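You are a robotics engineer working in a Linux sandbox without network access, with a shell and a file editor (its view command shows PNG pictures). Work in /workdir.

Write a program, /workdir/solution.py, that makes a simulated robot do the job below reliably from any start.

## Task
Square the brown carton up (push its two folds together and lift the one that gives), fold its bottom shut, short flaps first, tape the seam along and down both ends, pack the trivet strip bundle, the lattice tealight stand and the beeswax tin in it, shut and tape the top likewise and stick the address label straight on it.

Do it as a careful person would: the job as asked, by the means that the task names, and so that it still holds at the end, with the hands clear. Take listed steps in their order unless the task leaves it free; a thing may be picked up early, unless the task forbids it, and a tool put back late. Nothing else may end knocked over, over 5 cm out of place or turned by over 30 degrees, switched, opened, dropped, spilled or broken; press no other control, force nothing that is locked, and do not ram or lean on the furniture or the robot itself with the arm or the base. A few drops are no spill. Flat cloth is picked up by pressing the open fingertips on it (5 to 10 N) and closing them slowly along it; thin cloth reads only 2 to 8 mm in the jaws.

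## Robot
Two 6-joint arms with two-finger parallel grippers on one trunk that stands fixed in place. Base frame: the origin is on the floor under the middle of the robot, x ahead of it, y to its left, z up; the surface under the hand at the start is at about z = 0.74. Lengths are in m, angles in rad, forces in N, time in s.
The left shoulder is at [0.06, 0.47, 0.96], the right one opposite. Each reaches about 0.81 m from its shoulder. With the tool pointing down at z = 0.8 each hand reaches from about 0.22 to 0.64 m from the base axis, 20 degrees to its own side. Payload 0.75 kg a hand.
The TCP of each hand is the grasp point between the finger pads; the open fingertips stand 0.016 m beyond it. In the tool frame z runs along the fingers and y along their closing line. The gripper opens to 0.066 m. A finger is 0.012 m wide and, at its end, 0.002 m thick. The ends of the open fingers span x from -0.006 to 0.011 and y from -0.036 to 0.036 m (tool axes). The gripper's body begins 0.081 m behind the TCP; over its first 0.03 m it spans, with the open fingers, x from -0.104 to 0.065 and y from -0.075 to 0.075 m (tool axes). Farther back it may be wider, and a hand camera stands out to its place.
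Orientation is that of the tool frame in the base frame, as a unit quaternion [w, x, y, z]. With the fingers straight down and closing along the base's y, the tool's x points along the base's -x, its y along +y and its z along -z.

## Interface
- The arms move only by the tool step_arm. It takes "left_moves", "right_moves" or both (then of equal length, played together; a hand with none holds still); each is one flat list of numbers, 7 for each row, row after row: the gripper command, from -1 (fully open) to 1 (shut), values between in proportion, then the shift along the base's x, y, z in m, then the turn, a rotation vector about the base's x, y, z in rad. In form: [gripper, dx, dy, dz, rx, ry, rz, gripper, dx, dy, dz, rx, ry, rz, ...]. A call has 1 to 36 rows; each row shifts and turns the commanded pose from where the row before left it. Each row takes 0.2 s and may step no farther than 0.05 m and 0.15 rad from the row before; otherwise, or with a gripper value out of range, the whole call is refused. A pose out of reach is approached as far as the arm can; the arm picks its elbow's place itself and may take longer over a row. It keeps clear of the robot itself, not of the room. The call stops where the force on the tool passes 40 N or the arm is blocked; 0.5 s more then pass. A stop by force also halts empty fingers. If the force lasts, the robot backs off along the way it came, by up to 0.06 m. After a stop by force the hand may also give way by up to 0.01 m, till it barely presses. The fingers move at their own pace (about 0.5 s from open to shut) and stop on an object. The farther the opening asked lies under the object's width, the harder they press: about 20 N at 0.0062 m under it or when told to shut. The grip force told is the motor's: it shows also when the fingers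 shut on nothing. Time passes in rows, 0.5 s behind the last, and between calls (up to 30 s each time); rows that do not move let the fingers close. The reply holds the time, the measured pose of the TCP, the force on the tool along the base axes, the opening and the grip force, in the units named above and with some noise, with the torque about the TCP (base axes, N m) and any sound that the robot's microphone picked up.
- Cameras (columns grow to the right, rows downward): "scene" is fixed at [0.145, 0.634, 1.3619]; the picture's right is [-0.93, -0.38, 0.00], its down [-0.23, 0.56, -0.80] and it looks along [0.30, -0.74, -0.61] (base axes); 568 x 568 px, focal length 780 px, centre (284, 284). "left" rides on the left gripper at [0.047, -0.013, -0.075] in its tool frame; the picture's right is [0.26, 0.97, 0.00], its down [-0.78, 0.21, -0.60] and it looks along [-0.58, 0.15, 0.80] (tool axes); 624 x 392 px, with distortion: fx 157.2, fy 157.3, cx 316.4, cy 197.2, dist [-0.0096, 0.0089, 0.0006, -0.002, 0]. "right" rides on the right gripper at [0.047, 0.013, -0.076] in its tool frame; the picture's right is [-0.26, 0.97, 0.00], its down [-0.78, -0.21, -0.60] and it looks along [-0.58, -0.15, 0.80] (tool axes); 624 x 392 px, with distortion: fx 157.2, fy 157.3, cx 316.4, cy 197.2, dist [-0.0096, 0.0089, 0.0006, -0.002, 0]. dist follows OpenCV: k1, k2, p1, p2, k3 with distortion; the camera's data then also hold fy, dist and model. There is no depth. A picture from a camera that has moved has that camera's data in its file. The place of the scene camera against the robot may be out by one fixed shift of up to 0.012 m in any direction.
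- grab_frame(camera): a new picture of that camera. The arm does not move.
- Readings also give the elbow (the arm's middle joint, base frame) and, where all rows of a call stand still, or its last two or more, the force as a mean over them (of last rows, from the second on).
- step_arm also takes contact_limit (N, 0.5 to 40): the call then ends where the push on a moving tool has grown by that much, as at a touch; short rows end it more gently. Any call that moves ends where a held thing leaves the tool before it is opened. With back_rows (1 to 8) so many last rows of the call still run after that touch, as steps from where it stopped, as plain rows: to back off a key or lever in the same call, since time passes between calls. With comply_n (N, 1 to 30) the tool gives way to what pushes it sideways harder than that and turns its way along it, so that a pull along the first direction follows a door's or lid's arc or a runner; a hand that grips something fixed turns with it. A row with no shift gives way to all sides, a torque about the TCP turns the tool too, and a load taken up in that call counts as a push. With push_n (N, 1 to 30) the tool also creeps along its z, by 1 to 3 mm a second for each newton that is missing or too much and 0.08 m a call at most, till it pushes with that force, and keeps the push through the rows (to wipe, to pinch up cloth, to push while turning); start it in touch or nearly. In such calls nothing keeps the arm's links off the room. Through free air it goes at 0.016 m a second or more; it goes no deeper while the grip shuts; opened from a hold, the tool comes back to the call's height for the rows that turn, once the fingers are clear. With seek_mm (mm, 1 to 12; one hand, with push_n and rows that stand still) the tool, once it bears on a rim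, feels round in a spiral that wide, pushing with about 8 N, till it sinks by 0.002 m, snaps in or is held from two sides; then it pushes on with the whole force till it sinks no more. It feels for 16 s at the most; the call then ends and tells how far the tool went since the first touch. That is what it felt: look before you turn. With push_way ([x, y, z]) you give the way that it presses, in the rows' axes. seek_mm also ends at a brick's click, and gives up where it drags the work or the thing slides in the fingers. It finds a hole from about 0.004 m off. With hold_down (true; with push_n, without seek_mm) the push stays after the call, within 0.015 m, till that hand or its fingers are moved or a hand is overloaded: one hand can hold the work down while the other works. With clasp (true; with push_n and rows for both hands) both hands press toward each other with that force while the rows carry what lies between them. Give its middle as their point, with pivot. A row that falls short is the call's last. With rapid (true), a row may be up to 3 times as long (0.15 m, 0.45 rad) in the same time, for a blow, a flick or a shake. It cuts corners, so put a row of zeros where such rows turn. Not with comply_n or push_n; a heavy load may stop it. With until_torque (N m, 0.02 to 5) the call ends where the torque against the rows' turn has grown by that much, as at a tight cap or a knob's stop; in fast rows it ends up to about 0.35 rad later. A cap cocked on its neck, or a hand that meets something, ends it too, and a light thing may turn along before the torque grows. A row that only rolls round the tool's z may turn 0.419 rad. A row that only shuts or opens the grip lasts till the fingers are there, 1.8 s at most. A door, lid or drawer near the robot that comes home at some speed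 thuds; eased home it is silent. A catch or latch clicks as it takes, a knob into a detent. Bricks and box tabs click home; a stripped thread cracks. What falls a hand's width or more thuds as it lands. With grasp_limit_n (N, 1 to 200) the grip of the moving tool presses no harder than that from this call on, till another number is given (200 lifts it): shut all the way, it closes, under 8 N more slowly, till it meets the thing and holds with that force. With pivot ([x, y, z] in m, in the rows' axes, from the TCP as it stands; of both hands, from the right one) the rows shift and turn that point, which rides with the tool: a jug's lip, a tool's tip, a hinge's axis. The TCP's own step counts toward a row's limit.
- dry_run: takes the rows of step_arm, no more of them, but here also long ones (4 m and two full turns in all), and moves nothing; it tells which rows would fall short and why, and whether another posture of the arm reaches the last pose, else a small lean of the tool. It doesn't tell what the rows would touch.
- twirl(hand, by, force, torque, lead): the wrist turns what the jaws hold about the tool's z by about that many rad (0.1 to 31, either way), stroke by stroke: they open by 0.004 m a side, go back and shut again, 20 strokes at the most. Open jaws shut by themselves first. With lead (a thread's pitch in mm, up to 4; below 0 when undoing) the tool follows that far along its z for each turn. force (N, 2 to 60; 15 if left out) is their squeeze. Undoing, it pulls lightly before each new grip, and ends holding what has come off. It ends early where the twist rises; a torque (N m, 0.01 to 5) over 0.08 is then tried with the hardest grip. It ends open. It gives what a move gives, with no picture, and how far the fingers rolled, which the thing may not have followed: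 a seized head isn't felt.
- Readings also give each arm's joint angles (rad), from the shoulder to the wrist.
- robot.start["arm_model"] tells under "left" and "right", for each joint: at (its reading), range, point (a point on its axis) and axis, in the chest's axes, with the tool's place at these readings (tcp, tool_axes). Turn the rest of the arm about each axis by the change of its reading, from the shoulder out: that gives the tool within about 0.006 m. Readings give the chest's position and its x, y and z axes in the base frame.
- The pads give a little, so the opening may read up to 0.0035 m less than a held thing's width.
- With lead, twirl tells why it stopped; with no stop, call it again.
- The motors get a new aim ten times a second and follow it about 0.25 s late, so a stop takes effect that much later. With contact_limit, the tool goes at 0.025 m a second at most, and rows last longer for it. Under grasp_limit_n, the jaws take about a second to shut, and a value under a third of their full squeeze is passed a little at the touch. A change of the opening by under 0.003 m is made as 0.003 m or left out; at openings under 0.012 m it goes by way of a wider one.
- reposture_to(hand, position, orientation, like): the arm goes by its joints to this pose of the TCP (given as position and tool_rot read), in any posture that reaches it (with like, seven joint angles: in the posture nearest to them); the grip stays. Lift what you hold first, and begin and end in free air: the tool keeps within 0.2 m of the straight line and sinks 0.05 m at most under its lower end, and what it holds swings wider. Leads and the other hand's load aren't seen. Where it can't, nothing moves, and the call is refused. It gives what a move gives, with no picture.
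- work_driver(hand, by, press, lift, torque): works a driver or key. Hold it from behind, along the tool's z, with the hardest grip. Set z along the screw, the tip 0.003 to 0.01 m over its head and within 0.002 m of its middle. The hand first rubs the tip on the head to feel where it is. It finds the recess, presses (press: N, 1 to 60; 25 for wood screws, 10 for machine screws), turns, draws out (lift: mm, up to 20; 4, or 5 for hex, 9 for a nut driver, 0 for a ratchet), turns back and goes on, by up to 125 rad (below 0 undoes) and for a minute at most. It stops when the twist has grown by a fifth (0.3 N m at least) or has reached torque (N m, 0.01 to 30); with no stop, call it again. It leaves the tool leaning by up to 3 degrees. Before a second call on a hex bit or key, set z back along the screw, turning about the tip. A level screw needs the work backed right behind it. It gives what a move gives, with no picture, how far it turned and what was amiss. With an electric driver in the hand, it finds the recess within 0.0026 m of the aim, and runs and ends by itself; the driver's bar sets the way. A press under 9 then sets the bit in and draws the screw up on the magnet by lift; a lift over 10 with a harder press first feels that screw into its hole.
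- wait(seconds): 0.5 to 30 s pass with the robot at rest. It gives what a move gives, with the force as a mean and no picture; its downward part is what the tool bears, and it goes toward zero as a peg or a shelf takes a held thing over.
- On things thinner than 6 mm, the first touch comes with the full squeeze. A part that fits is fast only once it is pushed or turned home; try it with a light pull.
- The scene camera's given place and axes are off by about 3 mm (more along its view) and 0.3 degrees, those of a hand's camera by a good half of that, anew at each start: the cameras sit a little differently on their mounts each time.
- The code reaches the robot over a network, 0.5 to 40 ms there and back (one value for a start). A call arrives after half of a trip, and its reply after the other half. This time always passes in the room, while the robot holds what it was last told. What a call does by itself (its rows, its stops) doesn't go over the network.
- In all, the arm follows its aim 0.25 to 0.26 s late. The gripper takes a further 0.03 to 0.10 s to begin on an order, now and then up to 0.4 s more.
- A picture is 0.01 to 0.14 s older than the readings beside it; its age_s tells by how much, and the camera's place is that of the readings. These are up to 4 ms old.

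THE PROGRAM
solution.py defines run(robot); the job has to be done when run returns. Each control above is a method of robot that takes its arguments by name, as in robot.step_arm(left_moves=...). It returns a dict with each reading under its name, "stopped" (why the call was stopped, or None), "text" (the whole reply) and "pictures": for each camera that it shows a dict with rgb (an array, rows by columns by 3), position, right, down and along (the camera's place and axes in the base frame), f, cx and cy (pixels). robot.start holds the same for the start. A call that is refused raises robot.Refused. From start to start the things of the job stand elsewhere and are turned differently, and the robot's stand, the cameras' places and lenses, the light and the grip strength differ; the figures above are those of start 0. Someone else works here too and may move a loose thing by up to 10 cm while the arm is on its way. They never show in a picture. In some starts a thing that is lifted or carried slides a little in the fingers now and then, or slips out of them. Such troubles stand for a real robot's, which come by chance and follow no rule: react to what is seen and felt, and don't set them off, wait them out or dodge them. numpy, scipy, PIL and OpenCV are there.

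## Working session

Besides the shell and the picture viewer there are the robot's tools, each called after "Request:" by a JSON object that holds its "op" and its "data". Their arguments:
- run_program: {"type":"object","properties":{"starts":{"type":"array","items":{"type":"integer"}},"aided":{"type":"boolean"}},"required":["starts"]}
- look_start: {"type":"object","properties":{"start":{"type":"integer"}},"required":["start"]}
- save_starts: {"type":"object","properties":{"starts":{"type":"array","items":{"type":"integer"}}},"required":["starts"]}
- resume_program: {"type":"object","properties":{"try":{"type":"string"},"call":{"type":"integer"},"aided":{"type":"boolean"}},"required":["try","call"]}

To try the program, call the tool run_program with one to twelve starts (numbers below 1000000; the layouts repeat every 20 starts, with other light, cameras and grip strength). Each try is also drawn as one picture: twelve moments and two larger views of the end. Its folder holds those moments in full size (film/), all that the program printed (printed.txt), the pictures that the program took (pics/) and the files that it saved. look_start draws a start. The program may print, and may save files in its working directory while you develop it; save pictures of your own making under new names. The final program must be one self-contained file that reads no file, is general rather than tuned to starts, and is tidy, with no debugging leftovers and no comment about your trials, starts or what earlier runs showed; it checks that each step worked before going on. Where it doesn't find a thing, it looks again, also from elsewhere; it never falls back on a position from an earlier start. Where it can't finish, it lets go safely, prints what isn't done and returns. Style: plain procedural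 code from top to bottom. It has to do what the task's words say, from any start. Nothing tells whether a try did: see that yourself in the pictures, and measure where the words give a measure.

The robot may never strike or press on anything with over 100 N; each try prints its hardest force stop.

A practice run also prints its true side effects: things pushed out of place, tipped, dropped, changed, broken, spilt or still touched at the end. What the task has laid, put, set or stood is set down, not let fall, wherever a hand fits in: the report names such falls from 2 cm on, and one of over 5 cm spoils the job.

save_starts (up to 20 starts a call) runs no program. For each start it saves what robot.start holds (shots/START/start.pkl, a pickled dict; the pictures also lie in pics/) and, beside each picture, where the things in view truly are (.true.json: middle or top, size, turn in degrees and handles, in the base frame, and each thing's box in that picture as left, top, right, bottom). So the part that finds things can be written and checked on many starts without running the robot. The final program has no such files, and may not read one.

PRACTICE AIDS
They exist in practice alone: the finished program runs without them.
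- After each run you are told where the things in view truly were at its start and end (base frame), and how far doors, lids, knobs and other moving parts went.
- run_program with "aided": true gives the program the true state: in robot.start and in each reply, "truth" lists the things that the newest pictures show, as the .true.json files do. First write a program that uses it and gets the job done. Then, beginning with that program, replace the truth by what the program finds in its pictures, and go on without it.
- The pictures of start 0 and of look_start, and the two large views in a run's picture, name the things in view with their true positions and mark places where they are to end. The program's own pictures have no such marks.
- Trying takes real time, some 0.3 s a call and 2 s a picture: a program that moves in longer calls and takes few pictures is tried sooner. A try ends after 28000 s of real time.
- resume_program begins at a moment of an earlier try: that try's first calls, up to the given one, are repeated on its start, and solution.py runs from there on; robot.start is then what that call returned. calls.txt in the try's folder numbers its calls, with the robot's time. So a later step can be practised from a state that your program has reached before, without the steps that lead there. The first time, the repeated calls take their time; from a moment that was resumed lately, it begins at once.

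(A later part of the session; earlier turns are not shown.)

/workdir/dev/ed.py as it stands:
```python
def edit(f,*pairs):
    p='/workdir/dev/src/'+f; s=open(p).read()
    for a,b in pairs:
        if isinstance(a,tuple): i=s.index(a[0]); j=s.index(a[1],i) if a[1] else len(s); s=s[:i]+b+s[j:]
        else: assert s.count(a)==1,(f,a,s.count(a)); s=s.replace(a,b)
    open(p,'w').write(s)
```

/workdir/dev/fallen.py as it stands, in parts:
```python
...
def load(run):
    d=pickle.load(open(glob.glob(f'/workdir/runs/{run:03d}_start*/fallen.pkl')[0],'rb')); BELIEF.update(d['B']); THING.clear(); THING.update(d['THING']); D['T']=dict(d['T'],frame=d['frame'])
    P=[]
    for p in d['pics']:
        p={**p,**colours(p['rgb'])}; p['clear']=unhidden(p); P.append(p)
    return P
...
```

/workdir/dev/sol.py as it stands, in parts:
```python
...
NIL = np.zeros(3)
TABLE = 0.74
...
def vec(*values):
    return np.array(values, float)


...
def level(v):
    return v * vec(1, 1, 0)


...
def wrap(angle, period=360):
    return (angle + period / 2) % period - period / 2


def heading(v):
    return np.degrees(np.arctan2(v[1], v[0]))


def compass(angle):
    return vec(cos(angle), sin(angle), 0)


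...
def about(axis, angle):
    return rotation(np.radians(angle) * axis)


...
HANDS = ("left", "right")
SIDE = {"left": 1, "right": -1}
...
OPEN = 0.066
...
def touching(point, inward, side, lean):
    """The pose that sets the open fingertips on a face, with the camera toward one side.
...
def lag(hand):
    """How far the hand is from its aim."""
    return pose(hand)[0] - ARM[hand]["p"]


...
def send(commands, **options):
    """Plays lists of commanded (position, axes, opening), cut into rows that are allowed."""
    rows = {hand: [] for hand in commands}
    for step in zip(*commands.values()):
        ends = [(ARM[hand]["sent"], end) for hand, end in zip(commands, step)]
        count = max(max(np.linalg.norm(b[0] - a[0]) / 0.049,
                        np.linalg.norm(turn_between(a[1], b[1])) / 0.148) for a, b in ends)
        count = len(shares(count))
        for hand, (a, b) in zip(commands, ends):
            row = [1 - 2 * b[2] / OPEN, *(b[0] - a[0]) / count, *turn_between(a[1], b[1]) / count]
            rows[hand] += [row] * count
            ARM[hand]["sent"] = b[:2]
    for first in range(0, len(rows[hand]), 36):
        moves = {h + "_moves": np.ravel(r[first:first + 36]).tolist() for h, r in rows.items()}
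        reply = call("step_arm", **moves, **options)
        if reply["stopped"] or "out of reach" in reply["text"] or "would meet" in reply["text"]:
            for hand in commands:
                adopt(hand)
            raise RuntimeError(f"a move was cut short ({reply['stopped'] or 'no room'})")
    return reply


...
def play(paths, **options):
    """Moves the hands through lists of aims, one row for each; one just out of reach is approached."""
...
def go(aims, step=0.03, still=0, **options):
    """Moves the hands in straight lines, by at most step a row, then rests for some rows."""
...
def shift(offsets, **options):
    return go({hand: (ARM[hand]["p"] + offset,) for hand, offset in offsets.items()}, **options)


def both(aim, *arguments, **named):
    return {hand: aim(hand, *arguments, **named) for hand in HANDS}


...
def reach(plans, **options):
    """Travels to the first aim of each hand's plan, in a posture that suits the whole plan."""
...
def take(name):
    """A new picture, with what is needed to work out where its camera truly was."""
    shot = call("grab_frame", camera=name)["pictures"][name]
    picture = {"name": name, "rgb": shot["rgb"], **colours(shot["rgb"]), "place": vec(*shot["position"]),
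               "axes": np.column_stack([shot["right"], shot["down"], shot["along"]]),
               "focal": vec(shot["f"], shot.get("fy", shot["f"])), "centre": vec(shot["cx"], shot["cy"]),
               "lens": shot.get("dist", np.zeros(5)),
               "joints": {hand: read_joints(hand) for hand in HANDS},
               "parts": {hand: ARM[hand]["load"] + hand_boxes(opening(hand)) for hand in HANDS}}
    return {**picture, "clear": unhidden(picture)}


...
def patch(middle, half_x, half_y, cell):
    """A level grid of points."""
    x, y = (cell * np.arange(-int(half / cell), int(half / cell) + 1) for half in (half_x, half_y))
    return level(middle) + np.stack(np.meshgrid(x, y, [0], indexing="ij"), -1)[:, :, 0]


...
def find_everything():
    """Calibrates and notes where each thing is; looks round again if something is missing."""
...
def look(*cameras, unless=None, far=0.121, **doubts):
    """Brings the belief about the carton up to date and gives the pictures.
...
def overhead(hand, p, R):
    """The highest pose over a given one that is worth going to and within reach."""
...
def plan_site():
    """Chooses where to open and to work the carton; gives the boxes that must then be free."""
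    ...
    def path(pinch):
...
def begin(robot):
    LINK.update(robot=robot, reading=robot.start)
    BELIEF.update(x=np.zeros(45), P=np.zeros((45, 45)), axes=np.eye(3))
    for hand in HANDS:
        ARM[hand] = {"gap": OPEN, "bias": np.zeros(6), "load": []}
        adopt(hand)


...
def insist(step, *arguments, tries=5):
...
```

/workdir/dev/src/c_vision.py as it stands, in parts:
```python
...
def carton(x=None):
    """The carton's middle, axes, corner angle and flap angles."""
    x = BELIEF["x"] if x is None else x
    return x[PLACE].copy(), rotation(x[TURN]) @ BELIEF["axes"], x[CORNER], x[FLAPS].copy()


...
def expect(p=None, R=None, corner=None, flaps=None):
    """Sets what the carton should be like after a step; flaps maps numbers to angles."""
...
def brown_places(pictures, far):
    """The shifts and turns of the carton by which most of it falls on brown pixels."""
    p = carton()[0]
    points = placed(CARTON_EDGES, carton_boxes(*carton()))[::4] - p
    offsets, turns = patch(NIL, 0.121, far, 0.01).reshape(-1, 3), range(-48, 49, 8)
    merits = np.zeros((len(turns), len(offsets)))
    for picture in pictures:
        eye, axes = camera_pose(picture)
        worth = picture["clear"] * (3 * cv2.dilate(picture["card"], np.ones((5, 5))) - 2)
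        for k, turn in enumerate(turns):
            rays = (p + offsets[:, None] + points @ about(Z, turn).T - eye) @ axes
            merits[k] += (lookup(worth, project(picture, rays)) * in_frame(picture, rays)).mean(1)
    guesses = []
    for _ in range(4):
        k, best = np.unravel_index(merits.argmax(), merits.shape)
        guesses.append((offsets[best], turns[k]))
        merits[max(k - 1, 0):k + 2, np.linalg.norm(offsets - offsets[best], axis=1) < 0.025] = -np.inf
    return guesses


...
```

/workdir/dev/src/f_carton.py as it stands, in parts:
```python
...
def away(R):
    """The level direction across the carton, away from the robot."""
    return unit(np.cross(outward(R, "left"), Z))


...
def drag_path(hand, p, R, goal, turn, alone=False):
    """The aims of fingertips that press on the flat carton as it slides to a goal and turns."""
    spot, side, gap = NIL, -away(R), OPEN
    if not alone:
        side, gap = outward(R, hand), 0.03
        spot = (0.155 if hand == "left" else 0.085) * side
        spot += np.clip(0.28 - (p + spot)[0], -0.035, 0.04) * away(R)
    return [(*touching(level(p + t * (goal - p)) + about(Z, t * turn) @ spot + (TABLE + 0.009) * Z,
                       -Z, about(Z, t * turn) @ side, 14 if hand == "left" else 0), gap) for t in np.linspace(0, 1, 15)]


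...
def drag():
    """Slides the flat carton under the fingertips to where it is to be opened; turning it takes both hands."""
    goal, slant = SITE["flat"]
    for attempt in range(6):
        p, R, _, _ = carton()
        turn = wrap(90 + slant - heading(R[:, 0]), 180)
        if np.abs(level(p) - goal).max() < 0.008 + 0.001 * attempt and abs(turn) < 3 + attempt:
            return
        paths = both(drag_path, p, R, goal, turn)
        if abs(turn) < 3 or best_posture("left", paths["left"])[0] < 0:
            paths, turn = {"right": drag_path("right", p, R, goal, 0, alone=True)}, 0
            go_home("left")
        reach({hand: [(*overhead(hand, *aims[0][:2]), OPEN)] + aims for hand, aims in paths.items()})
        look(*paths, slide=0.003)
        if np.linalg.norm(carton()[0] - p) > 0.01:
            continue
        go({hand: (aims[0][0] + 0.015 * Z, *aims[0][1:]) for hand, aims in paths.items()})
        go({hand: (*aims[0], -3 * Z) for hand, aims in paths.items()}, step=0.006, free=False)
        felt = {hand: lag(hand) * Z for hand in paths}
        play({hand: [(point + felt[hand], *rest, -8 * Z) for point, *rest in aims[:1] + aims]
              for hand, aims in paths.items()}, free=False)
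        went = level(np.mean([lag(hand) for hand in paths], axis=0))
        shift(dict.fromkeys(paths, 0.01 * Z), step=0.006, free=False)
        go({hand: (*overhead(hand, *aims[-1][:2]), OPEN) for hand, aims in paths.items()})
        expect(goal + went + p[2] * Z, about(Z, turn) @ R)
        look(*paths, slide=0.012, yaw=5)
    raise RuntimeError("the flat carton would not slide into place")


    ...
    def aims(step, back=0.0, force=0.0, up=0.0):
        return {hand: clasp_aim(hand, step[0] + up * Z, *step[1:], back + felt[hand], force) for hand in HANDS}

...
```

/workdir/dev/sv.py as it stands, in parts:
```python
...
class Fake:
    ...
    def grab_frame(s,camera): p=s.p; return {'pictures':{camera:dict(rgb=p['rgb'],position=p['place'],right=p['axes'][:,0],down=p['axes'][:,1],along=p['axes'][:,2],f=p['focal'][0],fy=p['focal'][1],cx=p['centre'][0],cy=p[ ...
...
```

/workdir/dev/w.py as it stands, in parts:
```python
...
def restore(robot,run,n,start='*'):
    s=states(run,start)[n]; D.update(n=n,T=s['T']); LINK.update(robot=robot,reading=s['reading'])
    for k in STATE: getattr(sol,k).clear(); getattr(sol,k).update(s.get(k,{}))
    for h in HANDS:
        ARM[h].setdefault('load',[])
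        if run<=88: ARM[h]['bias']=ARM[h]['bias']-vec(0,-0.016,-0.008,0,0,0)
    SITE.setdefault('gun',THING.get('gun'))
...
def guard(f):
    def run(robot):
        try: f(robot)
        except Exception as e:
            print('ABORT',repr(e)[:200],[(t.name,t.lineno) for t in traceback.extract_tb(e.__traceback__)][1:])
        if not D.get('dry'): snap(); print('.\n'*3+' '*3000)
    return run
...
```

```bash
cd /workdir && python3 - <<'E'
import json,numpy as np
for n in ('090_right','097_right','101_left','102_right','121_left','122_right'):
    d=json.load(open(f'runs/109_start64/pics/{n}.json')); 
    print(n,np.round(d['position'],3),np.round(d['along'],2),np.round(d['right'],2))
E
python3 - <<'E'
import sys; sys.path.insert(0,'/workdir/dev')
from ed import edit
edit('f_carton.py',
(('    spot, side, gap = NIL, -away(R), OPEN\n','    return [(*touching(level(p + t * (goal - p))'),
'''    left = compass(90 + np.clip(wrap(heading(R[:, 0]) - 90, 180), -20, 20))
    spot, side, gap = NIL, np.cross(Z, left), OPEN
    if not alone:
        spot = (0.155 if hand == "left" else -0.085) * left
        spot -= np.clip(0.28 - (p + spot)[0], -0.035, 0.04) * side
        spot, side, gap = R @ np.clip(spot @ R, (-0.16, 0, -0.09), (0.16, 0, 0.09)), SIDE[hand] * left, 0.03
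'''))
E
grep -n "def drag_path" -A14 dev/src/f_carton.py; cat dev/ed.py
```

```text
090_right [ 0.326 -0.36   1.062] [ 0.47 -0.27 -0.84] [0.62 0.78 0.09]
097_right [ 0.28  -0.171  1.063] [ 0.41 -0.31 -0.86] [0.62 0.79 0.02]
101_left [ 0.152 -0.034  1.041] [ 0.67 -0.43 -0.6 ] [ 0.48  0.87 -0.09]
102_right [ 0.347 -0.33   1.053] [-0.38  0.58 -0.72] [-0.86 -0.52  0.04]
121_left [ 0.159 -0.028  1.038] [ 0.66 -0.42 -0.63] [ 0.48  0.87 -0.07]
122_right [ 0.346 -0.323  1.051] [-0.36  0.58 -0.73] [-0.86 -0.51  0.02]
54:def drag_path(hand, p, R, goal, turn, alone=False):
55-    """The aims of fingertips that press on the flat carton as it slides to a goal and turns."""
56-    left = compass(90 + np.clip(wrap(heading(R[:, 0]) - 90, 180), -20, 20))
57-    spot, side, gap = NIL, np.cross(Z, left), OPEN
58-    if not alone:
59-        spot = (0.155 if hand == "left" else -0.085) * left
60-        spot -= np.clip(0.28 - (p + spot)[0], -0.035, 0.04) * side
61-        spot, side, gap = R @ np.clip(spot @ R, (-0.16, 0, -0.09), (0.16, 0, 0.09)), SIDE[hand] * left, 0.03
62-    return [(*touching(level(p + t * (goal - p)) + about(Z, t * turn) @ spot + (TABLE + 0.009) * Z,
63-                       -Z, about(Z, t * turn) @ side, 14 if hand == "left" else 0), gap) for t in np.linspace(0, 1, 15)]
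64-
65-
66-def plan_site():
67-    """Chooses where to open and to work the carton; gives the boxes that must then be free."""
68-    p, R, _, _ = carton()
def edit(f,*pairs):
    p='/workdir/dev/src/'+f; s=open(p).read()
    for a,b in pairs:
        if isinstance(a,tuple): i=s.index(a[0]); j=s.index(a[1],i) if a[1] else len(s); s=s[:i]+b+s[j:]
        else: assert s.count(a)==1,(f,a,s.count(a)); s=s.replace(a,b)
    open(p,'w').write(s)
```

```bash
cd /workdir && python3 - <<'E'
import sys; sys.path.insert(0,'/workdir/dev')
from ed import edit
edit('f_carton.py',
('''    for attempt in range(6):
        p, R, _, _ = carton()
        turn = wrap(90 + slant - heading(R[:, 0]), 180)
        if np.abs(level(p) - goal).max() < 0.008 + 0.001 * attempt and abs(turn) < 3 + attempt:
''','''    for attempt in range(8):
        p, R, _, _ = carton()
        turn = np.clip(wrap(90 + slant - heading(R[:, 0]), 180), -32, 32)
        if np.abs(level(p) - goal).max() < 0.008 + 0.001 * attempt and abs(turn) < 3 + min(attempt, 5):
'''))
edit('c_vision.py',
('''    offsets, turns = patch(NIL, 0.121, far, 0.01).reshape(-1, 3), range(-48, 49, 8)
''','''    widest = 48 if carton()[2] > 10 else 80
    offsets, turns = patch(NIL, 0.121, far, 0.01).reshape(-1, 3), range(-widest, widest + 1, 8)
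'''))
E
dev/final
cat > solution.py <<'E'
import sys; sys.path.insert(0,'/workdir/dev')
from w import *
def twist(total):
    p0,R0,_,_=carton()
    for k in range(3):
        p,R,_,_=carton(); turn=total/3; goal=vec(0.31,-0.21,0)
        paths=both(drag_path,p,R,goal,turn)
        if k: 
            paths={h:[(*touching(level(p)+about(Z,t*turn)@(0.07*SIDE[h]*Y)+(TABLE+0.009)*Z,-Z,about(Z,(t-0.5)*turn)@(SIDE[h]*Y),20),0.03) for t in np.linspace(0,1,12)] for h in HANDS}
        reach({hand: [(*overhead(hand, *aims[0][:2]), OPEN)] + aims for hand, aims in paths.items()})
        go({hand: (aims[0][0] + 0.015 * Z, *aims[0][1:]) for hand, aims in paths.items()})
        go({hand: (*aims[0], -3 * Z) for hand, aims in paths.items()}, step=0.006, free=False)
        felt = {hand: lag(hand) * Z for hand in paths}
        play({hand: [(point + felt[hand], *rest, -8 * Z) for point, *rest in aims[:1] + aims] for hand, aims in paths.items()}, free=False)
        shift(dict.fromkeys(paths, 0.01 * Z), step=0.006, free=False)
        go({hand: (*overhead(hand, *aims[-1][:2]), OPEN) for hand, aims in paths.items()})
        expect((level(p) if k else goal)+p[2]*Z,about(Z,turn)@R); look(slide=0.012,yaw=5)
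    expect(carton()[0],R0); print('forgot'); look('right',slide=0.012,yaw=5)
def main(robot):
    restore(robot,110,92)
    for total in (66,-54):
        twist(total); insist(drag)
run=guard(main)
E
```

```text
(no output)
```

Request:
{"op": "resume_program", "data": {"try": "110_start64", "call": 92, "aided": true}}

```text
start 64: the program ran to its end; ended at 382 s after 90 calls; force stops 0; side effects: none; picture: runs/111_start64/film.png
truly, at the start (base frame, m): brown carton middle [0.401, -0.321, 0.742], turned -113.0 degrees; trivet strip bundle middle [0.422, -0.046, 0.749], turned -63.0 degrees; brown carton inside top [0.36, -0.303, 0.813], turned -113.0 degrees; lattice tealight stand middle [0.557, -0.211, 0.76], turned -149.0 degrees; beeswax tin middle [0.335, 0.112, 0.75], turned 38.0 degrees; address label middle [0.606, 0.041, 0.815], turned -67.0 degrees; brown carton back bottom flap middle [0.267, -0.416, 0.751], turned to 0.0 degrees (shut 90.0, open 0.0); brown carton front bottom flap middle [0.322, -0.287, 0.742], turned to 0.0 degrees (shut 90.0, open 0.0); brown carton left bottom flap middle [0.339, -0.256, 0.748], turned to 0.0 degrees (shut 90.0, open 0.0); brown carton back wall middle [0.347, -0.449, 0.751], turned to 178.0 degrees (shut 90.0, open 0.0); brown carton left wall middle [0.415, -0.288, 0.748], turned to 2.0 degrees (shut 90.0, open 0.0); brown carton back top flap middle [0.426, -0.483, 0.751], turned to 0.0 degrees (shut 90.0, open 0.0); brown carton front top flap middle [0.481, -0.354, 0.742], turned to 0.0 degrees (shut 90.0, open 0.0); brown carton left top flap middle [0.491, -0.32, 0.748], turned to 0.0 degrees (shut 90.0, open 0.0); red tape gun middle [0.43, -0.685, 0.769], turned 15.0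 degrees; label feeder middle [0.63, 0.051, 0.777], turned -67.0 degrees
truly, at the end (base frame, m): brown carton middle [0.322, -0.118, 0.742], turned -92.0 degrees; trivet strip bundle middle [0.479, 0.011, 0.749], turned -45.0 degrees; brown carton inside top [0.277, -0.116, 0.813], turned -92.0 degrees; lattice tealight stand middle [0.506, 0.095, 0.76], turned -48.0 degrees; beeswax tin middle [0.335, 0.112, 0.75], turned 38.0 degrees; address label middle [0.606, 0.041, 0.815], turned -67.0 degrees; brown carton back wall middle [0.316, -0.258, 0.751], turned to 178.0 degrees (shut 90.0, open 0.0); brown carton left wall middle [0.323, -0.083, 0.748], turned to 2.0 degrees (shut 90.0, open 0.0); brown carton back bottom flap middle [0.23, -0.254, 0.75], turned to 0.5 degrees (shut 90.0, open 0.0); brown carton left bottom flap middle [0.241, -0.08, 0.748], turned to 0.3 degrees (shut 90.0, open 0.0); brown carton front bottom flap middle [0.235, -0.115, 0.742], turned to 0.0 degrees (shut 90.0, open 0.0); brown carton back top flap middle [0.402, -0.261, 0.751], turned to 0.0 degrees (shut 90.0, open 0.0); brown carton left top flap middle [0.406, -0.086, 0.748], turned to 0.2 degrees (shut 90.0, open 0.0); brown carton front top flap middle [0.408, -0.122, 0.742], turned to 0.1 degrees (shut 90.0, open 0.0); label feeder middle [0.63, 0.051, 0.777], turned -67.0 degrees
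truly, parts that move: brown carton back bottom flap turns from 90 (shut) to 0 (open) degrees: 0 at the start, 0 to 0.6 on the way, 0.5 at the end; brown carton front bottom flap turns from 90 (shut) to 0 (open) degrees: 0 at the start, -0.1 to 0.1 on the way, 0 at the end; brown carton left bottom flap turns from 90 (shut) to 0 (open) degrees: 0 at the start, 0 to 0.5 on the way, 0.3 at the end; brown carton back wall turns from 90 (shut) to 0 (open) degrees: 178 at the start, 178 to 178 on the way, 178 at the end; brown carton left wall turns from 90 (shut) to 0 (open) degrees: 2 at the start, 2 to 2.1 on the way, 2 at the end; brown carton back top flap turns from 90 (shut) to 0 (open) degrees: 0 at the start, 0 to 0 on the way, 0 at the end; brown carton front top flap turns from 90 (shut) to 0 (open) degrees: 0 at the start, 0 to 0.1 on the way, 0.1 at the end; brown carton left top flap turns from 90 (shut) to 0 (open) degrees: 0 at the start, 0 to 0.3 on the way, 0.2 at the end
```

```bash
cd /workdir && cat runs/111_start64/printed.txt | cut -c1-200 | head -40
```

```text
twist n=100 (0.326 -0.215 0.747) yaw -76 c 2 f 0 0 -0 -0 -0 0 0 -1 | err 2 0 0 a 0.6 c 0
twist n=108 (0.336 -0.215 0.746) yaw -62 c 2 f 0 0 -0 -0 -0 0 1 -1 | err -1 1 0 a 0.2 c 0
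twist n=116 (0.350 -0.217 0.746) yaw -50 c 2 f 0 0 -1 -0 -0 0 1 -0 | err -1 1 -0 a 0.4 c 0
forgot
twist n=117 (0.350 -0.217 0.746) yaw -50 c 2 f 0 0 -1 -0 -0 0 1 -0 | err -1 0 -0 a 0.2 c 0
drag n=120 (0.352 -0.217 0.746) yaw -50 c 2 f 0 0 -1 -1 -0 0 0 -1 | err 1 -0 -1 a 0.4 c 0
drag n=127 (0.325 -0.198 0.745) yaw -78 c 2 f 0 0 -1 -1 0 0 -0 -1 | err 1 -1 -1 a 0.5 c 0
drag n=130 (0.327 -0.198 0.746) yaw -78 c 2 f 0 0 -1 -1 0 0 -0 -1 | err 2 -1 -1 a 1.0 c 0
drag n=137 (0.326 -0.194 0.746) yaw -88 c 2 f -0 0 -1 -1 1 0 -0 -1 | err 3 -1 -0 a 1.0 c 0
MARK drag call 137 t 289.3
twist n=145 (0.314 -0.215 0.746) yaw -104 c 2 f -0 0 -0 -0 1 0 -0 -1 | err 3 -2 -0 a 1.3 c 0
twist n=153 (0.309 -0.215 0.746) yaw -113 c 2 f -0 0 -0 -0 1 0 -0 -1 | err 4 -3 -0 a 1.3 c 0
twist n=161 (0.303 -0.215 0.746) yaw -123 c 2 f -1 0 -0 -0 1 0 -0 -1 | err 3 -3 -0 a 1.3 c 0
forgot
twist n=162 (0.303 -0.215 0.746) yaw -123 c 2 f -1 0 -0 -1 2 0 -1 -1 | err 3 -2 -0 a 1.3 c 0
drag n=165 (0.303 -0.215 0.746) yaw -124 c 2 f -1 0 0 -1 2 0 -1 -1 | err 3 -3 -0 a 1.0 c 0
drag n=172 (0.322 -0.187 0.746) yaw -95 c 2 f -1 0 0 -1 2 0 -1 -1 | err 2 -0 -0 a 0.9 c 0
drag n=175 (0.324 -0.188 0.747) yaw -95 c 2 f -1 0 0 -0 2 0 -1 -1 | err 4 -1 0 a 1.1 c 0
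drag n=182 (0.322 -0.188 0.747) yaw -92 c 2 f -1 0 0 -0 2 0 -1 -1 | err 4 -1 0 a 1.1 c 0
MARK drag call 182 t 381.6
.
.
.
                                                                                                                                                                                                        
```

View /workdir/runs/109_start60/film.png

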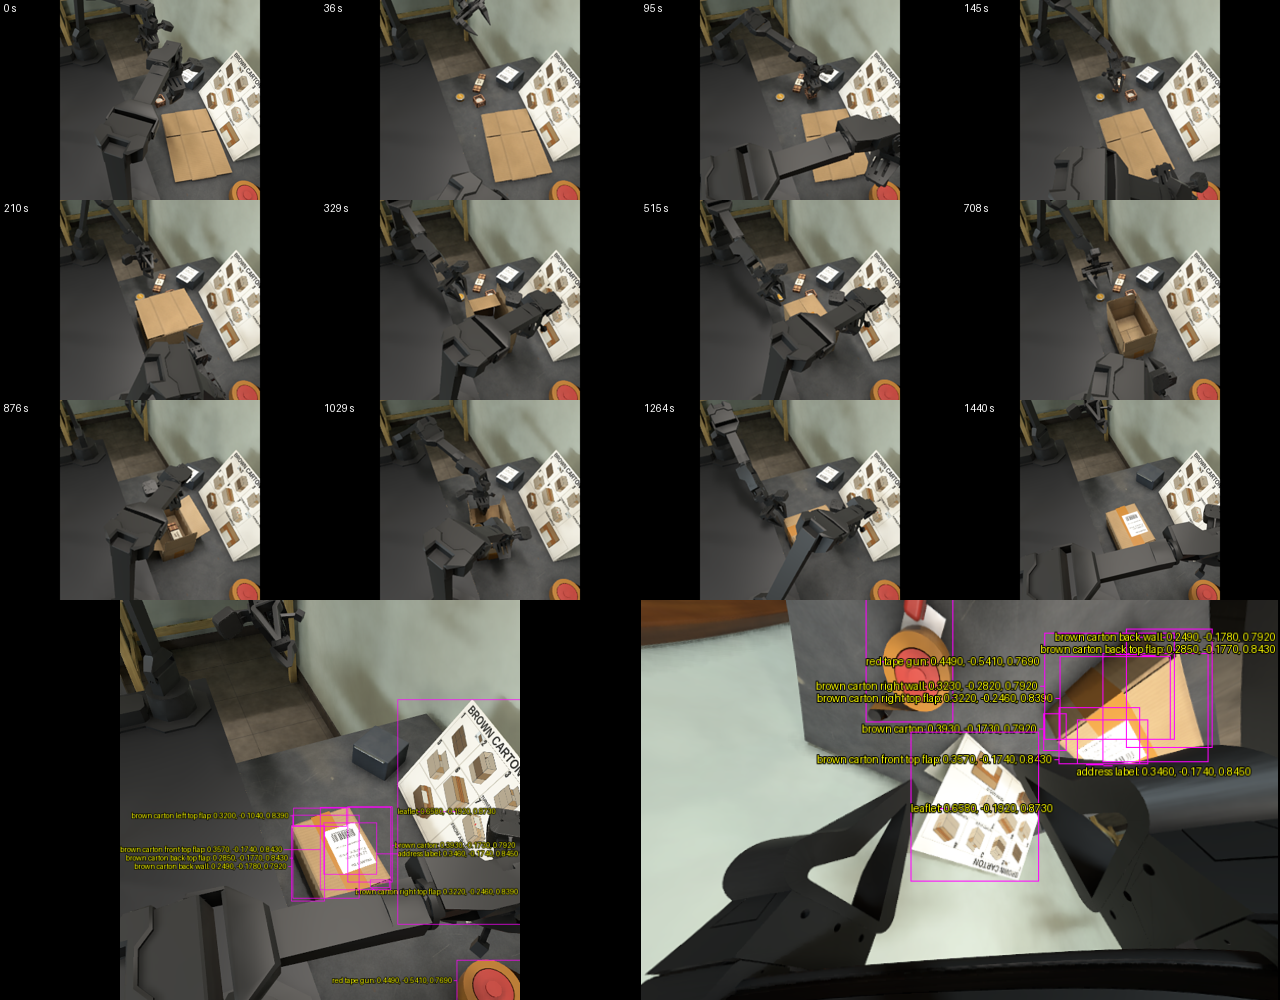

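```bash
cd /workdir && grep -n "reposture\|stop" runs/109_start65/calls.txt | head -20; grep -n "wait" runs/109_start65/calls.txt | head; sed -n 60,135p runs/109_start65/calls.txt | sed 's/step_arm/S/; s/grab_frame/G/; s/ s / /' | tr '\n' ';'
```

```text
95:95 204.1 s reposture_to
99:99 210.0 s reposture_to
150:150 292.6 s reposture_to
152:152 299.2 s reposture_to
173:173 334.4 s reposture_to
175:175 342.0 s reposture_to
376:376 742.7 s reposture_to
378:378 748.4 s reposture_to
417:417 813.3 s reposture_to
419:419 820.6 s reposture_to
781:781 1548.9 s reposture_to
809:809 1612.0 s reposture_to
813:813 1617.0 s reposture_to
144:144 281.2 s wait
191:191 406.2 s wait
228:228 483.7 s wait
441:441 877.2 s wait
592:592 1200.7 s wait
629:629 1281.7 s wait
60 148.2 S;61 149.9 S;62 156.0 S;63 156.0 G;64 156.1 G;65 159.8 S;66 160.9 S;67 164.6 S;68 165.8 S;69 167.7 S;70 167.7 G;71 167.7 G;72 177.4 S;73 178.3 S;74 178.3 G;75 178.3 G;76 181.4 S;77 182.1 S;78 182.8 S;79 183.5 S;80 184.2 S;81 185.0 S;82 185.8 S;83 186.9 S;84 188.0 S;85 189.3 S;86 190.6 S;87 191.7 S;88 193.1 S;89 194.4 S;90 195.3 S;91 197.4 S;92 198.9 S;93 201.4 S;94 203.4 S;95 204.1 reposture_to;96 205.6 S;97 208.0 S;98 209.3 S;99 210.0 reposture_to;100 214.3 S;101 214.3 G;102 214.4 G;103 217.6 S;104 222.5 S;105 222.5 G;106 224.9 S;107 226.2 S;108 230.0 S;109 230.9 S;110 232.8 S;111 232.8 G;112 239.5 S;113 239.5 G;114 239.5 G;115 242.7 S;116 243.4 S;117 244.1 S;118 244.8 S;119 245.5 S;120 246.2 S;121 246.9 S;122 248.1 S;123 249.2 S;124 250.5 S;125 251.8 S;126 252.9 S;127 254.3 S;128 255.6 S;129 256.7 S;130 258.0 S;131 259.3 S;132 260.3 S;133 262.0 S;134 262.9 S;135 264.0 S;
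```

```bash
cd /workdir && cat > solution.py <<'E'
import sys; sys.path.insert(0,'/workdir/dev')
from w import *
def main(robot):
    begin(robot); find_everything(); insist(make_room, plan_site(), tries=3); insist(open_folds)
run=guard(main)
E
cat dev/sh.py
```

```text
import sys; sys.path.insert(0,'/workdir/dev')
from w import *
def show(run,start,ns,hands=HANDS):
    S=states(run,start)
    for n in ns:
        if n not in S: continue
        restore(None,run,n,start); r=S[n]['reading']
        print(n,'%.1f'%r['time_s'],*['%s tip %s lag %s push %s F %s bias %s|'%(h[0],(fingertips(h)*1000).round().astype(int),(lag(h)*1000).round().astype(int),ARM[h]['push'].round().astype(int),np.round(r[h+'_force']).astype(int),(ARM[h]['bias'][:3]*1000).round().astype(int)) for h in hands])
if __name__=='__main__':
    show(int(sys.argv[1]),sys.argv[2],range(int(sys.argv[3]),int(sys.argv[4])+1),sys.argv[5:] or HANDS)
```

Request:
{"op": "run_program", "data": {"starts": [65,55], "aided": true}}

```text
start 65: the program ran to its end; ended at 221 s after 105 calls; force stops 0; side effects: none; picture: runs/112_start65/film.png
truly, at the start (base frame, m): brown carton middle [0.272, -0.1, 0.742], turned -79.0 degrees; trivet strip bundle middle [0.411, 0.157, 0.749], turned 84.0 degrees; brown carton inside top [0.228, -0.108, 0.813], turned -79.0 degrees; lattice tealight stand middle [0.438, 0.007, 0.76], turned 8.0 degrees; beeswax tin middle [0.339, 0.095, 0.75], turned -4.0 degrees; address label middle [0.526, 0.139, 0.815], turned -73.0 degrees; brown carton left top flap middle [0.346, -0.05, 0.748], turned to 0.0 degrees (shut 90.0, open 0.0); brown carton front top flap middle [0.357, -0.084, 0.742], turned to 0.0 degrees (shut 90.0, open 0.0); brown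 carton left wall middle [0.265, -0.065, 0.748], turned to 2.0 degrees (shut 90.0, open 0.0); brown carton back top flap middle [0.382, -0.221, 0.751], turned to 0.0 degrees (shut 90.0, open 0.0); brown carton back wall middle [0.297, -0.237, 0.751], turned to 178.0 degrees (shut 90.0, open 0.0); brown carton left bottom flap middle [0.184, -0.08, 0.748], turned to 0.0 degrees (shut 90.0, open 0.0); brown carton front bottom flap middle [0.187, -0.115, 0.742], turned to 0.0 degrees (shut 90.0, open 0.0); brown carton back bottom flap middle [0.212, -0.253, 0.751], turned to 0.0 degrees (shut 90.0, open 0.0); label feeder middle [0.551, 0.147, 0.777], turned -73.0 degrees; leaflet middle [0.713, -0.184, 0.873], turned -91.0 degrees
truly, at the end (base frame, m): brown carton middle [0.315, -0.173, 0.742], turned -91.0 degrees; trivet strip bundle middle [0.398, 0.149, 0.749], turned -90.0 degrees; lattice tealight stand middle [0.438, 0.007, 0.76], turned 8.0 degrees; beeswax tin middle [0.339, 0.095, 0.75], turned -4.0 degrees; address label middle [0.526, 0.139, 0.815], turned -73.0 degrees; brown carton left wall middle [0.316, -0.07, 0.814], turned to 87.3 degrees (shut 90.0, open 0.0); brown carton left top flap middle [0.399, -0.071, 0.814], turned to 0.0 degrees (shut 90.0, open 0.0); brown carton right wall middle [0.313, -0.283, 0.814], turned to 87.3 degrees (shut 90.0, open 0.0); brown carton left bottom flap middle [0.234, -0.069, 0.814], turned to 0.0 degrees (shut 90.0, open 0.0); brown carton right bottom flap middle [0.231, -0.282, 0.813], turned to -0.0 degrees (shut 90.0, open 0.0); brown carton right top flap middle [0.396, -0.284, 0.813], turned to -0.0 degrees (shut 90.0, open 0.0); brown carton back wall middle [0.315, -0.18, 0.885], turned to 92.7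 degrees (shut 90.0, open 0.0); brown carton back bottom flap middle [0.228, -0.179, 0.885], turned to 0.0 degrees (shut 90.0, open 0.0); brown carton back top flap middle [0.401, -0.181, 0.885], turned to 0.0 degrees (shut 90.0, open 0.0); red tape gun middle [0.421, -0.54, 0.769], turned 26.0 degrees; label feeder middle [0.551, 0.147, 0.777], turned -73.0 degrees
truly, parts that move: brown carton left top flap turns from 90 (shut) to 0 (open) degrees: 0 at the start, 0 to 0 on the way, 0 at the end; brown carton front top flap turns from 90 (shut) to 0 (open) degrees: 0 at the start, 0 to 0.1 on the way, 0 at the end; brown carton left wall turns from 90 (shut) to 0 (open) degrees: 2 at the start, 2 to 135 on the way, 87.3 at the end; brown carton back top flap turns from 90 (shut) to 0 (open) degrees: 0 at the start, 0 to 0 on the way, 0 at the end; brown carton back wall turns from 90 (shut) to 0 (open) degrees: 178 at the start, 45 to 178 on the way, 92.7 at the end; brown carton left bottom flap turns from 90 (shut) to 0 (open) degrees: 0 at the start, 0 to 0 on the way, 0 at the end; brown carton front bottom flap turns from 90 (shut) to 0 (open) degrees: 0 at the start, 0 to 0 on the way, 0 at the end; brown carton back bottom flap turns from 90 (shut) to 0 (open) degrees: 0 at the start, 0 to 0 on the way, 0 at the end

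start 55: the program ran to its end; ended at 255 s after 129 calls; force stops 0; side effects: none; picture: runs/112_start55/film.png
truly, at the start (base frame, m): brown carton middle [0.34, -0.105, 0.742], turned -87.0 degrees; trivet strip bundle middle [0.396, 0.238, 0.749], turned 42.0 degrees; brown carton inside top [0.295, -0.107, 0.813], turned -87.0 degrees; lattice tealight stand middle [0.342, 0.08, 0.76], turned 33.0 degrees; beeswax tin middle [0.599, 0.096, 0.75], turned 4.0 degrees; address label middle [0.54, 0.243, 0.815], turned -106.0 degrees; brown carton back wall middle [0.347, -0.245, 0.751], turned to 178.0 degrees (shut 90.0, open 0.0); brown carton back top flap middle [0.433, -0.24, 0.751], turned to 0.0 degrees (shut 90.0, open 0.0); brown carton front top flap middle [0.426, -0.101, 0.742], turned to 0.0 degrees (shut 90.0, open 0.0); brown carton left wall middle [0.338, -0.07, 0.748], turned to 2.0 degrees (shut 90.0, open 0.0); brown carton left top flap middle [0.42, -0.066, 0.748], turned to 0.0 degrees (shut 90.0, open 0.0); brown carton back bottom flap middle [0.261, -0.249, 0.751], turned to 0.0 degrees (shut 90.0, open 0.0); brown carton front bottom flap middle [0.253, -0.11, 0.742], turned to 0.0 degrees (shut 90.0, open 0.0); brown carton left bottom flap middle [0.255, -0.074, 0.748], turned to 0.0 degrees (shut 90.0, open 0.0); label feeder middle [0.565, 0.236, 0.777], turned -106.0 degrees; leaflet middle [0.731, -0.184, 0.873], turned -81.0 degrees
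truly, at the end (base frame, m): brown carton middle [0.318, -0.123, 0.742], turned -89.0 degrees; trivet strip bundle middle [0.396, 0.238, 0.749], turned 42.0 degrees; lattice tealight stand middle [0.375, 0.131, 0.76], turned 1.0 degrees; beeswax tin middle [0.56, 0.028, 0.75], turned 4.0 degrees; address label middle [0.54, 0.243, 0.815], turned -106.0 degrees; brown carton left wall middle [0.316, -0.019, 0.814], turned to 87.5 degrees (shut 90.0, open 0.0); brown carton left top flap middle [0.399, -0.017, 0.814], turned to 0.0 degrees (shut 90.0, open 0.0); brown carton right wall middle [0.321, -0.232, 0.814], turned to 87.5 degrees (shut 90.0, open 0.0); brown carton left bottom flap middle [0.234, -0.02, 0.814], turned to 0.0 degrees (shut 90.0, open 0.0); brown carton right top flap middle [0.403, -0.231, 0.813], turned to -0.0 degrees (shut 90.0, open 0.0); brown carton right bottom flap middle [0.238, -0.234, 0.813], turned to 0.0 degrees (shut 90.0, open 0.0); brown carton back wall middle [0.319, -0.128, 0.885], turned to 92.5 degrees (shut 90.0, open 0.0); brown carton back top flap middle [0.405, -0.127, 0.885], turned to 0.0 degrees (shut 90.0, open 0.0); brown carton back bottom flap middle [0.232, -0.13, 0.885], turned to 0.0 degrees (shut 90.0, open 0.0); brown carton front bottom flap middle [0.232, -0.124, 0.742], turned to 0.2 degrees (shut 90.0, open 0.0); label feeder middle [0.565, 0.236, 0.777], turned -106.0 degrees
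truly, parts that move: brown carton back wall turns from 90 (shut) to 0 (open) degrees: 178 at the start, 45 to 178 on the way, 92.5 at the end; brown carton back top flap turns from 90 (shut) to 0 (open) degrees: 0 at the start, 0 to 0 on the way, 0 at the end; brown carton front top flap turns from 90 (shut) to 0 (open) degrees: 0 at the start, 0 to 0.1 on the way, 0.1 at the end; brown carton left wall turns from 90 (shut) to 0 (open) degrees: 2 at the start, 2 to 135 on the way, 87.5 at the end; brown carton left top flap turns from 90 (shut) to 0 (open) degrees: 0 at the start, 0 to 0 on the way, 0 at the end; brown carton back bottom flap turns from 90 (shut) to 0 (open) degrees: 0 at the start, 0 to 0 on the way, 0 at the end; brown carton front bottom flap turns from 90 (shut) to 0 (open) degrees: 0 at the start, 0 to 0.2 on the way, 0.2 at the end; brown carton left bottom flap turns from 90 (shut) to 0 (open) degrees: 0 at the start, 0 to 0 on the way, 0 at the end
```

```bash
cd /workdir && grep -v "^\.\|^ *$" runs/112_start65/printed.txt | sed 's/np.float64//g' | cut -c1-200 | tail -18; python3 dev/sh.py 112 65 72 96 | cut -c1-210
```

```text
MARK carry:trivet -> True call 61 t 149.9
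MARK make_room call 61 t 149.9
drag n=64 (0.293 -0.166 0.746) yaw -79 c 2 f -0 0 0 -0 0 0 -0 -0 | err 1 1 -0 a 0.2 c 0
drag n=71 (0.321 -0.256 0.747) yaw -91 c 2 f -0 0 0 0 0 0 -0 -0 | err -0 -0 0 a 0.5 c 0
MARK drag call 71 t 167.8
open_folds n=75 (0.322 -0.256 0.746) yaw -91 c 2 f -0 0 0 0 0 0 -0 0 | err 1 -0 -1 a 0.3 c 0
   height [('left', (0.1), (0.7404), 9.8), ('right', (5.1), (0.7396), -0.1)]
   height [('left', (0.0), (0.7404), 9.3), ('right', (6.8), (0.7396), -4.1)]
   fold 10 [('left', (-0.1), (-1.8)), ('right', (7.1), (-0.5))]
   fold 14 [('left', (-0.3), (-0.7)), ('right', (17.9), (-0.5))]
   arc 12 [('left', array([ 0., -0.,  0.])), ('right', array([-3., -1., -0.]))]
   arc 20 [('left', array([ 0., -1.,  0.])), ('right', array([-2., -2., -1.]))]
   arc 35 [('left', array([ 0., -1.,  0.])), ('right', array([-1., -3.,  0.]))]
   arc 50 [('left', array([ 1., -1.,  0.])), ('right', array([-0., -4.,  1.]))]
   arc 65 [('left', array([ 1., -1.,  0.])), ('right', array([2., 0., 4.]))]
   arc 80 [('left', array([ 1., -1.,  0.])), ('right', array([3., 2., 4.]))]
open_folds n=105 (0.323 -0.175 0.814) yaw -91 c 87 f -0 0 -0 1 0 -1 0 -0 | err 0 -1 1 a 0.6 c 0
MARK open_folds call 105 t 220.6
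72 177.4 l tip [356 -10 952] lag [31 33 80] push [0 0 0] F [-5  6  0] bias [-5  1 30]| r tip [ 313 -472  868] lag [-5  0 -1] push [0 0 0] F [1 0 3] bias [ 3  8 28]|
73 178.3 l tip [323 -34 872] lag [-1  7  1] push [0 0 0] F [-4  6  1] bias [-5  1 30]| r tip [ 313 -472  868] lag [-5  0 -1] push [0 0 0] F [1 2 3] bias [ 3  8 28]|
74 178.3 l tip [323 -34 872] lag [-1  7  1] push [0 0 0] F [-4  6  1] bias [-4 11 20]| r tip [ 313 -472  868] lag [-5  0 -1] push [0 0 0] F [1 2 3] bias [ 5 14 20]|
75 178.3 l tip [323 -34 872] lag [-1  7  1] push [0 0 0] F [-4  6  1] bias [-4 11 20]| r tip [ 313 -472  868] lag [-5  0 -1] push [0 0 0] F [1 2 3] bias [ 5 14 20]|
76 181.5 l tip [323 -58 784] lag [-1  5 -1] push [0 0 0] F [-4  4  4] bias [-4 11 20]| r tip [ 312 -448  785] lag [-7  1  0] push [0 0 0] F [ 1 -1  3] bias [ 5 14 20]|
77 182.2 l tip [324 -64 784] lag [ 0 -1 -1] push [0 0 0] F [-4  8  2] bias [-4 26 -7]| r tip [ 325 -451  783] lag [ 5 -2 -1] push [0 0 0] F [-4  2  3] bias [14 30 -9]|
78 182.9 l tip [324 -64 784] lag [ 0 -1 -1] push [0 0 0] F [-4  6  3] bias [-4 26 -7]| r tip [ 320 -448  783] lag [ 0  1 -2] push [0 0 0] F [ 4 -1 -5] bias [13 22  5]|
79 183.6 l tip [324 -64 772] lag [-1 -1 -2] push [0 0 0] F [-3  5  4] bias [-4 26 -7]| r tip [ 320 -447  774] lag [0 2 1] push [0 0 0] F [ 0 -1  4] bias [13 22  5]|
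80 184.3 l tip [324 -64 763] lag [ 0 -1  0] push [0 0 0] F [-3  5  4] bias [-4 23 -7]| r tip [ 319 -448  761] lag [-1  1 -1] push [0 0 0] F [-3  2  2] bias [13 25  5]|
81 185.1 l tip [323 -63 751] lag [-2  0  0] push [0 0 0] F [-4  6  3] bias [-4 24 -7]| r tip [ 320 -447  750] lag [0 2 0] push [0 0 0] F [-3  1  3] bias [13 26  5]|
82 186.3 l tip [321 -66 740] lag [-3  0  2] push [ 0  0 -2] F [-8 18 18] bias [-4 25 -7]| r tip [ 321 -445  740] lag [2 1 2] push [ 0  0 -2] F [-3 -3 14] bias [13 26  7]|
83 187.4 l tip [320 -66 756] lag [-4 -1 -4] push [0 0 0] F [ 4 -7 -6] bias [-4 25 -7]| r tip [ 316 -443  759] lag [-4  4  0] push [0 0 0] F [ 3 -2 -6] bias [13 26  7]|
84 188.7 l tip [321 -67 741] lag [-3 -2 -1] push [ 0  0 -2] F [-3  7  9] bias [-4 25 -7]| r tip [ 319 -442  746] lag [0 3 1] push [0 0 0] F [-3  0  3] bias [13 26  7]|
85 190.0 l tip [327 -77 740] lag [ 3  3 -1] push [ 0 -2 -2] F [-5 15 10] bias [-4 25 -7]| r tip [ 316 -429  745] lag [-4  1  0] push [0 2 0] F [ 4 -7  0] bias [13 26  7]|
86 191.2 l tip [318 -67 754] lag [-6 -2 -6] push [0 0 0] F [ 4 -9 -5] bias [-4 25 -7]| r tip [ 320 -444  760] lag [0 3 0] push [0 0 0] F [-1  1 -5] bias [13 26  7]|
87 192.5 l tip [320 -65 741] lag [-4  0 -1] push [ 0  0 -2] F [-8 11 12] bias [-4 25 -7]| r tip [ 321 -443  747] lag [1 2 1] push [0 0 0] F [-2  0  3] bias [13 26  7]|
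88 193.8 l tip [326 -77 740] lag [ 2  3 -1] push [ 0 -2 -2] F [-4 14  9] bias [-4 25 -7]| r tip [ 317 -429  746] lag [-3  1  1] push [0 2 0] F [ 4 -7 -4] bias [13 26  7]|
89 194.7 l tip [326 -78 740] lag [ 2  2 -2] push [  0 -10  -2] F [-5 23  6] bias [-4 25 -7]| r tip [ 317 -430  747] lag [-3  1  1] push [ 0 10  0] F [  2 -13   0] bias [13 26  7]|
90 196.4 l tip [327 -79 740] lag [ 3  1 -2] push [  0 -14  -2] F [-2 23  7] bias [-4 25 -7]| r tip [ 316 -430  757] lag [-4  1  0] push [ 0 14  0] F [  1 -19  -4] bias [13 26  7]|
91 197.4 l tip [327 -80 740] lag [0 0 0] push [  0 -10  -3] F [-4 20 12] bias [-4 25 -7]| r tip [ 313 -428  769] lag [-3 -1  0] push [ 0 10 -1] F [  3 -14  -4] bias [13 26  7]|
92 198.6 l tip [327 -81 740] lag [ 0 -1  0] push [ 0 -7 -3] F [-1 10  9] bias [-4 25 -7]| r tip [ 314 -424  787] lag [-2 -2 -1] push [ 0  7 -1] F [  3 -12  -4] bias [13 26  7]|
93 200.4 l tip [327 -81 740] lag [ 0 -1  0] push [ 0 -5 -3] F [ 1  9 10] bias [-4 25 -7]| r tip [ 315 -408  821] lag [-1 -3  0] push [ 0  5 -1] F [  3 -11   0] bias [13 26  7]|
94 201.9 l tip [327 -81 740] lag [ 1 -1  0] push [ 0 -4 -3] F [-2 12 11] bias [-4 25 -7]| r tip [ 316 -384  848] lag [ 0 -4  1] push [ 0  4 -1] F [ 0 -9  3] bias [13 26  7]|
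95 203.5 l tip [327 -81 740] lag [ 1 -1  0] push [ 0 -3 -3] F [-3  9 11] bias [-4 25 -7]| r tip [ 319 -349  871] lag [2 0 4] push [ 0  3 -1] F [-2 -7  7] bias [13 26  7]|
96 205.0 l tip [327 -81 740] lag [ 1 -1  0] push [ 0 -3 -3] F [-4  9 10] bias [-4 25 -7]| r tip [ 320 -312  882] lag [3 2 4] push [ 0  3 -1] F [-1 -4  2] bias [13 26  7]|
```

```bash
cd /workdir && cat > solution.py <<'E'
import sys; sys.path.insert(0,'/workdir/dev')
import numpy as np
def run(robot):
    s=robot.start
    print(s.get('stopped'))
    for h in ('left','right'): print(h,s[h+'_position'],s[h+'_force'],s[h+'_moment'],s[h+'_joint angles'])
    for c in ('left','right','scene'):
        r=robot.grab_frame(camera=c)
        print([(t['name'],t['centre']) for t in r['truth'] if t['name'] in('brown carton','brown carton back wall')])
E
```

```text
(no output)
```

Request:
{"op": "resume_program", "data": {"try": "109_start65", "call": 90, "aided": true}}

```text
start 65: the program ran to its end; ended at 195 s after 3 calls; force stops 0; side effects: order carton is still touched; order carton right is still touched; picture: runs/113_start65/film.png
truly, at the start (base frame, m): brown carton middle [0.272, -0.1, 0.742], turned -79.0 degrees; trivet strip bundle middle [0.411, 0.157, 0.749], turned 84.0 degrees; brown carton inside top [0.228, -0.108, 0.813], turned -79.0 degrees; lattice tealight stand middle [0.438, 0.007, 0.76], turned 8.0 degrees; beeswax tin middle [0.339, 0.095, 0.75], turned -4.0 degrees; address label middle [0.526, 0.139, 0.815], turned -73.0 degrees; brown carton left top flap middle [0.346, -0.05, 0.748], turned to 0.0 degrees (shut 90.0, open 0.0); brown carton front top flap middle [0.357, -0.084, 0.742], turned to 0.0 degrees (shut 90.0, open 0.0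); brown carton left wall middle [0.265, -0.065, 0.748], turned to 2.0 degrees (shut 90.0, open 0.0); brown carton back top flap middle [0.382, -0.221, 0.751], turned to 0.0 degrees (shut 90.0, open 0.0); brown carton back wall middle [0.297, -0.237, 0.751], turned to 178.0 degrees (shut 90.0, open 0.0); brown carton left bottom flap middle [0.184, -0.08, 0.748], turned to 0.0 degrees (shut 90.0, open 0.0); brown carton front bottom flap middle [0.187, -0.115, 0.742], turned to 0.0 degrees (shut 90.0, open 0.0); brown carton back bottom flap middle [0.212, -0.253, 0.751], turned to 0.0 degrees (shut 90.0, open 0.0); label feeder middle [0.551, 0.147, 0.777], turned -73.0 degrees; leaflet middle [0.713, -0.184, 0.873], turned -91.0 degrees
truly, at the end (base frame, m): brown carton middle [0.315, -0.183, 0.742], turned -91.0 degrees; trivet strip bundle middle [0.398, 0.148, 0.749], turned -90.0 degrees; brown carton inside top [0.271, -0.182, 0.813], turned -91.0 degrees; lattice tealight stand middle [0.438, 0.007, 0.76], turned 8.0 degrees; beeswax tin middle [0.339, 0.095, 0.75], turned -4.0 degrees; address label middle [0.526, 0.139, 0.815], turned -73.0 degrees; brown carton left wall middle [0.316, -0.148, 0.748], turned to 2.0 degrees (shut 90.0, open 0.0); brown carton right wall middle [0.312, -0.358, 0.744], turned to 2.0 degrees (shut 90.0, open 0.0); brown carton left top flap middle [0.398, -0.149, 0.748], turned to 0.0 degrees (shut 90.0, open 0.0); brown carton back wall middle [0.313, -0.323, 0.751], turned to 178.0 degrees (shut 90.0, open 0.0); brown carton right bottom flap middle [0.23, -0.357, 0.744], turned to -0.0 degrees (shut 90.0, open 0.0); brown carton left bottom flap middle [0.233, -0.147, 0.748], turned to 0.0 degrees (shut 90.0, open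 0.0); brown carton front top flap middle [0.401, -0.185, 0.742], turned to 0.0 degrees (shut 90.0, open 0.0); brown carton back top flap middle [0.399, -0.325, 0.751], turned to 0.0 degrees (shut 90.0, open 0.0); brown carton back bottom flap middle [0.226, -0.321, 0.751], turned to 0.0 degrees (shut 90.0, open 0.0); brown carton front bottom flap middle [0.229, -0.182, 0.742], turned to 0.1 degrees (shut 90.0, open 0.0)
truly, parts that move: brown carton left top flap turns from 90 (shut) to 0 (open) degrees: 0 at the start, 0 to 0 on the way, 0 at the end; brown carton front top flap turns from 90 (shut) to 0 (open) degrees: 0 at the start, 0 to 0 on the way, 0 at the end; brown carton left wall turns from 90 (shut) to 0 (open) degrees: 2 at the start, 2 to 2 on the way, 2 at the end; brown carton back top flap turns from 90 (shut) to 0 (open) degrees: 0 at the start, 0 to 0 on the way, 0 at the end; brown carton back wall turns from 90 (shut) to 0 (open) degrees: 178 at the start, 178 to 178 on the way, 178 at the end; brown carton left bottom flap turns from 90 (shut) to 0 (open) degrees: 0 at the start, 0 to 0 on the way, 0 at the end; brown carton front bottom flap turns from 90 (shut) to 0 (open) degrees: 0 at the start, 0 to 0.1 on the way, 0.1 at the end; brown carton back bottom flap turns from 90 (shut) to 0 (open) degrees: 0 at the start, 0 to 0 on the way, 0 at the end
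None
left [0.3176, -0.0688, 0.7467] [-4.9, 22.3, 8.5] [0.08, -0.12, 0.01] [1.021, 0.878, 0.0, 1.412, 0.833, 0.435, 0.236]
right [0.3154, -0.434, 0.7627] [1.9, -14.4, -0.3] [-0.35, -0.01, -0.05] [-0.34, 0.45, 0.0, 2.395, 0.944, 0.827, -1.133]
[('brown carton', [0.315, -0.183, 0.742]), ('brown carton back wall', [0.313, -0.323, 0.751])]
[('brown carton', [0.315, -0.183, 0.742]), ('brown carton back wall', [0.313, -0.323, 0.751])]
[('brown carton', [0.315, -0.183, 0.742]), ('brown carton back wall', [0.313, -0.323, 0.751])]
```

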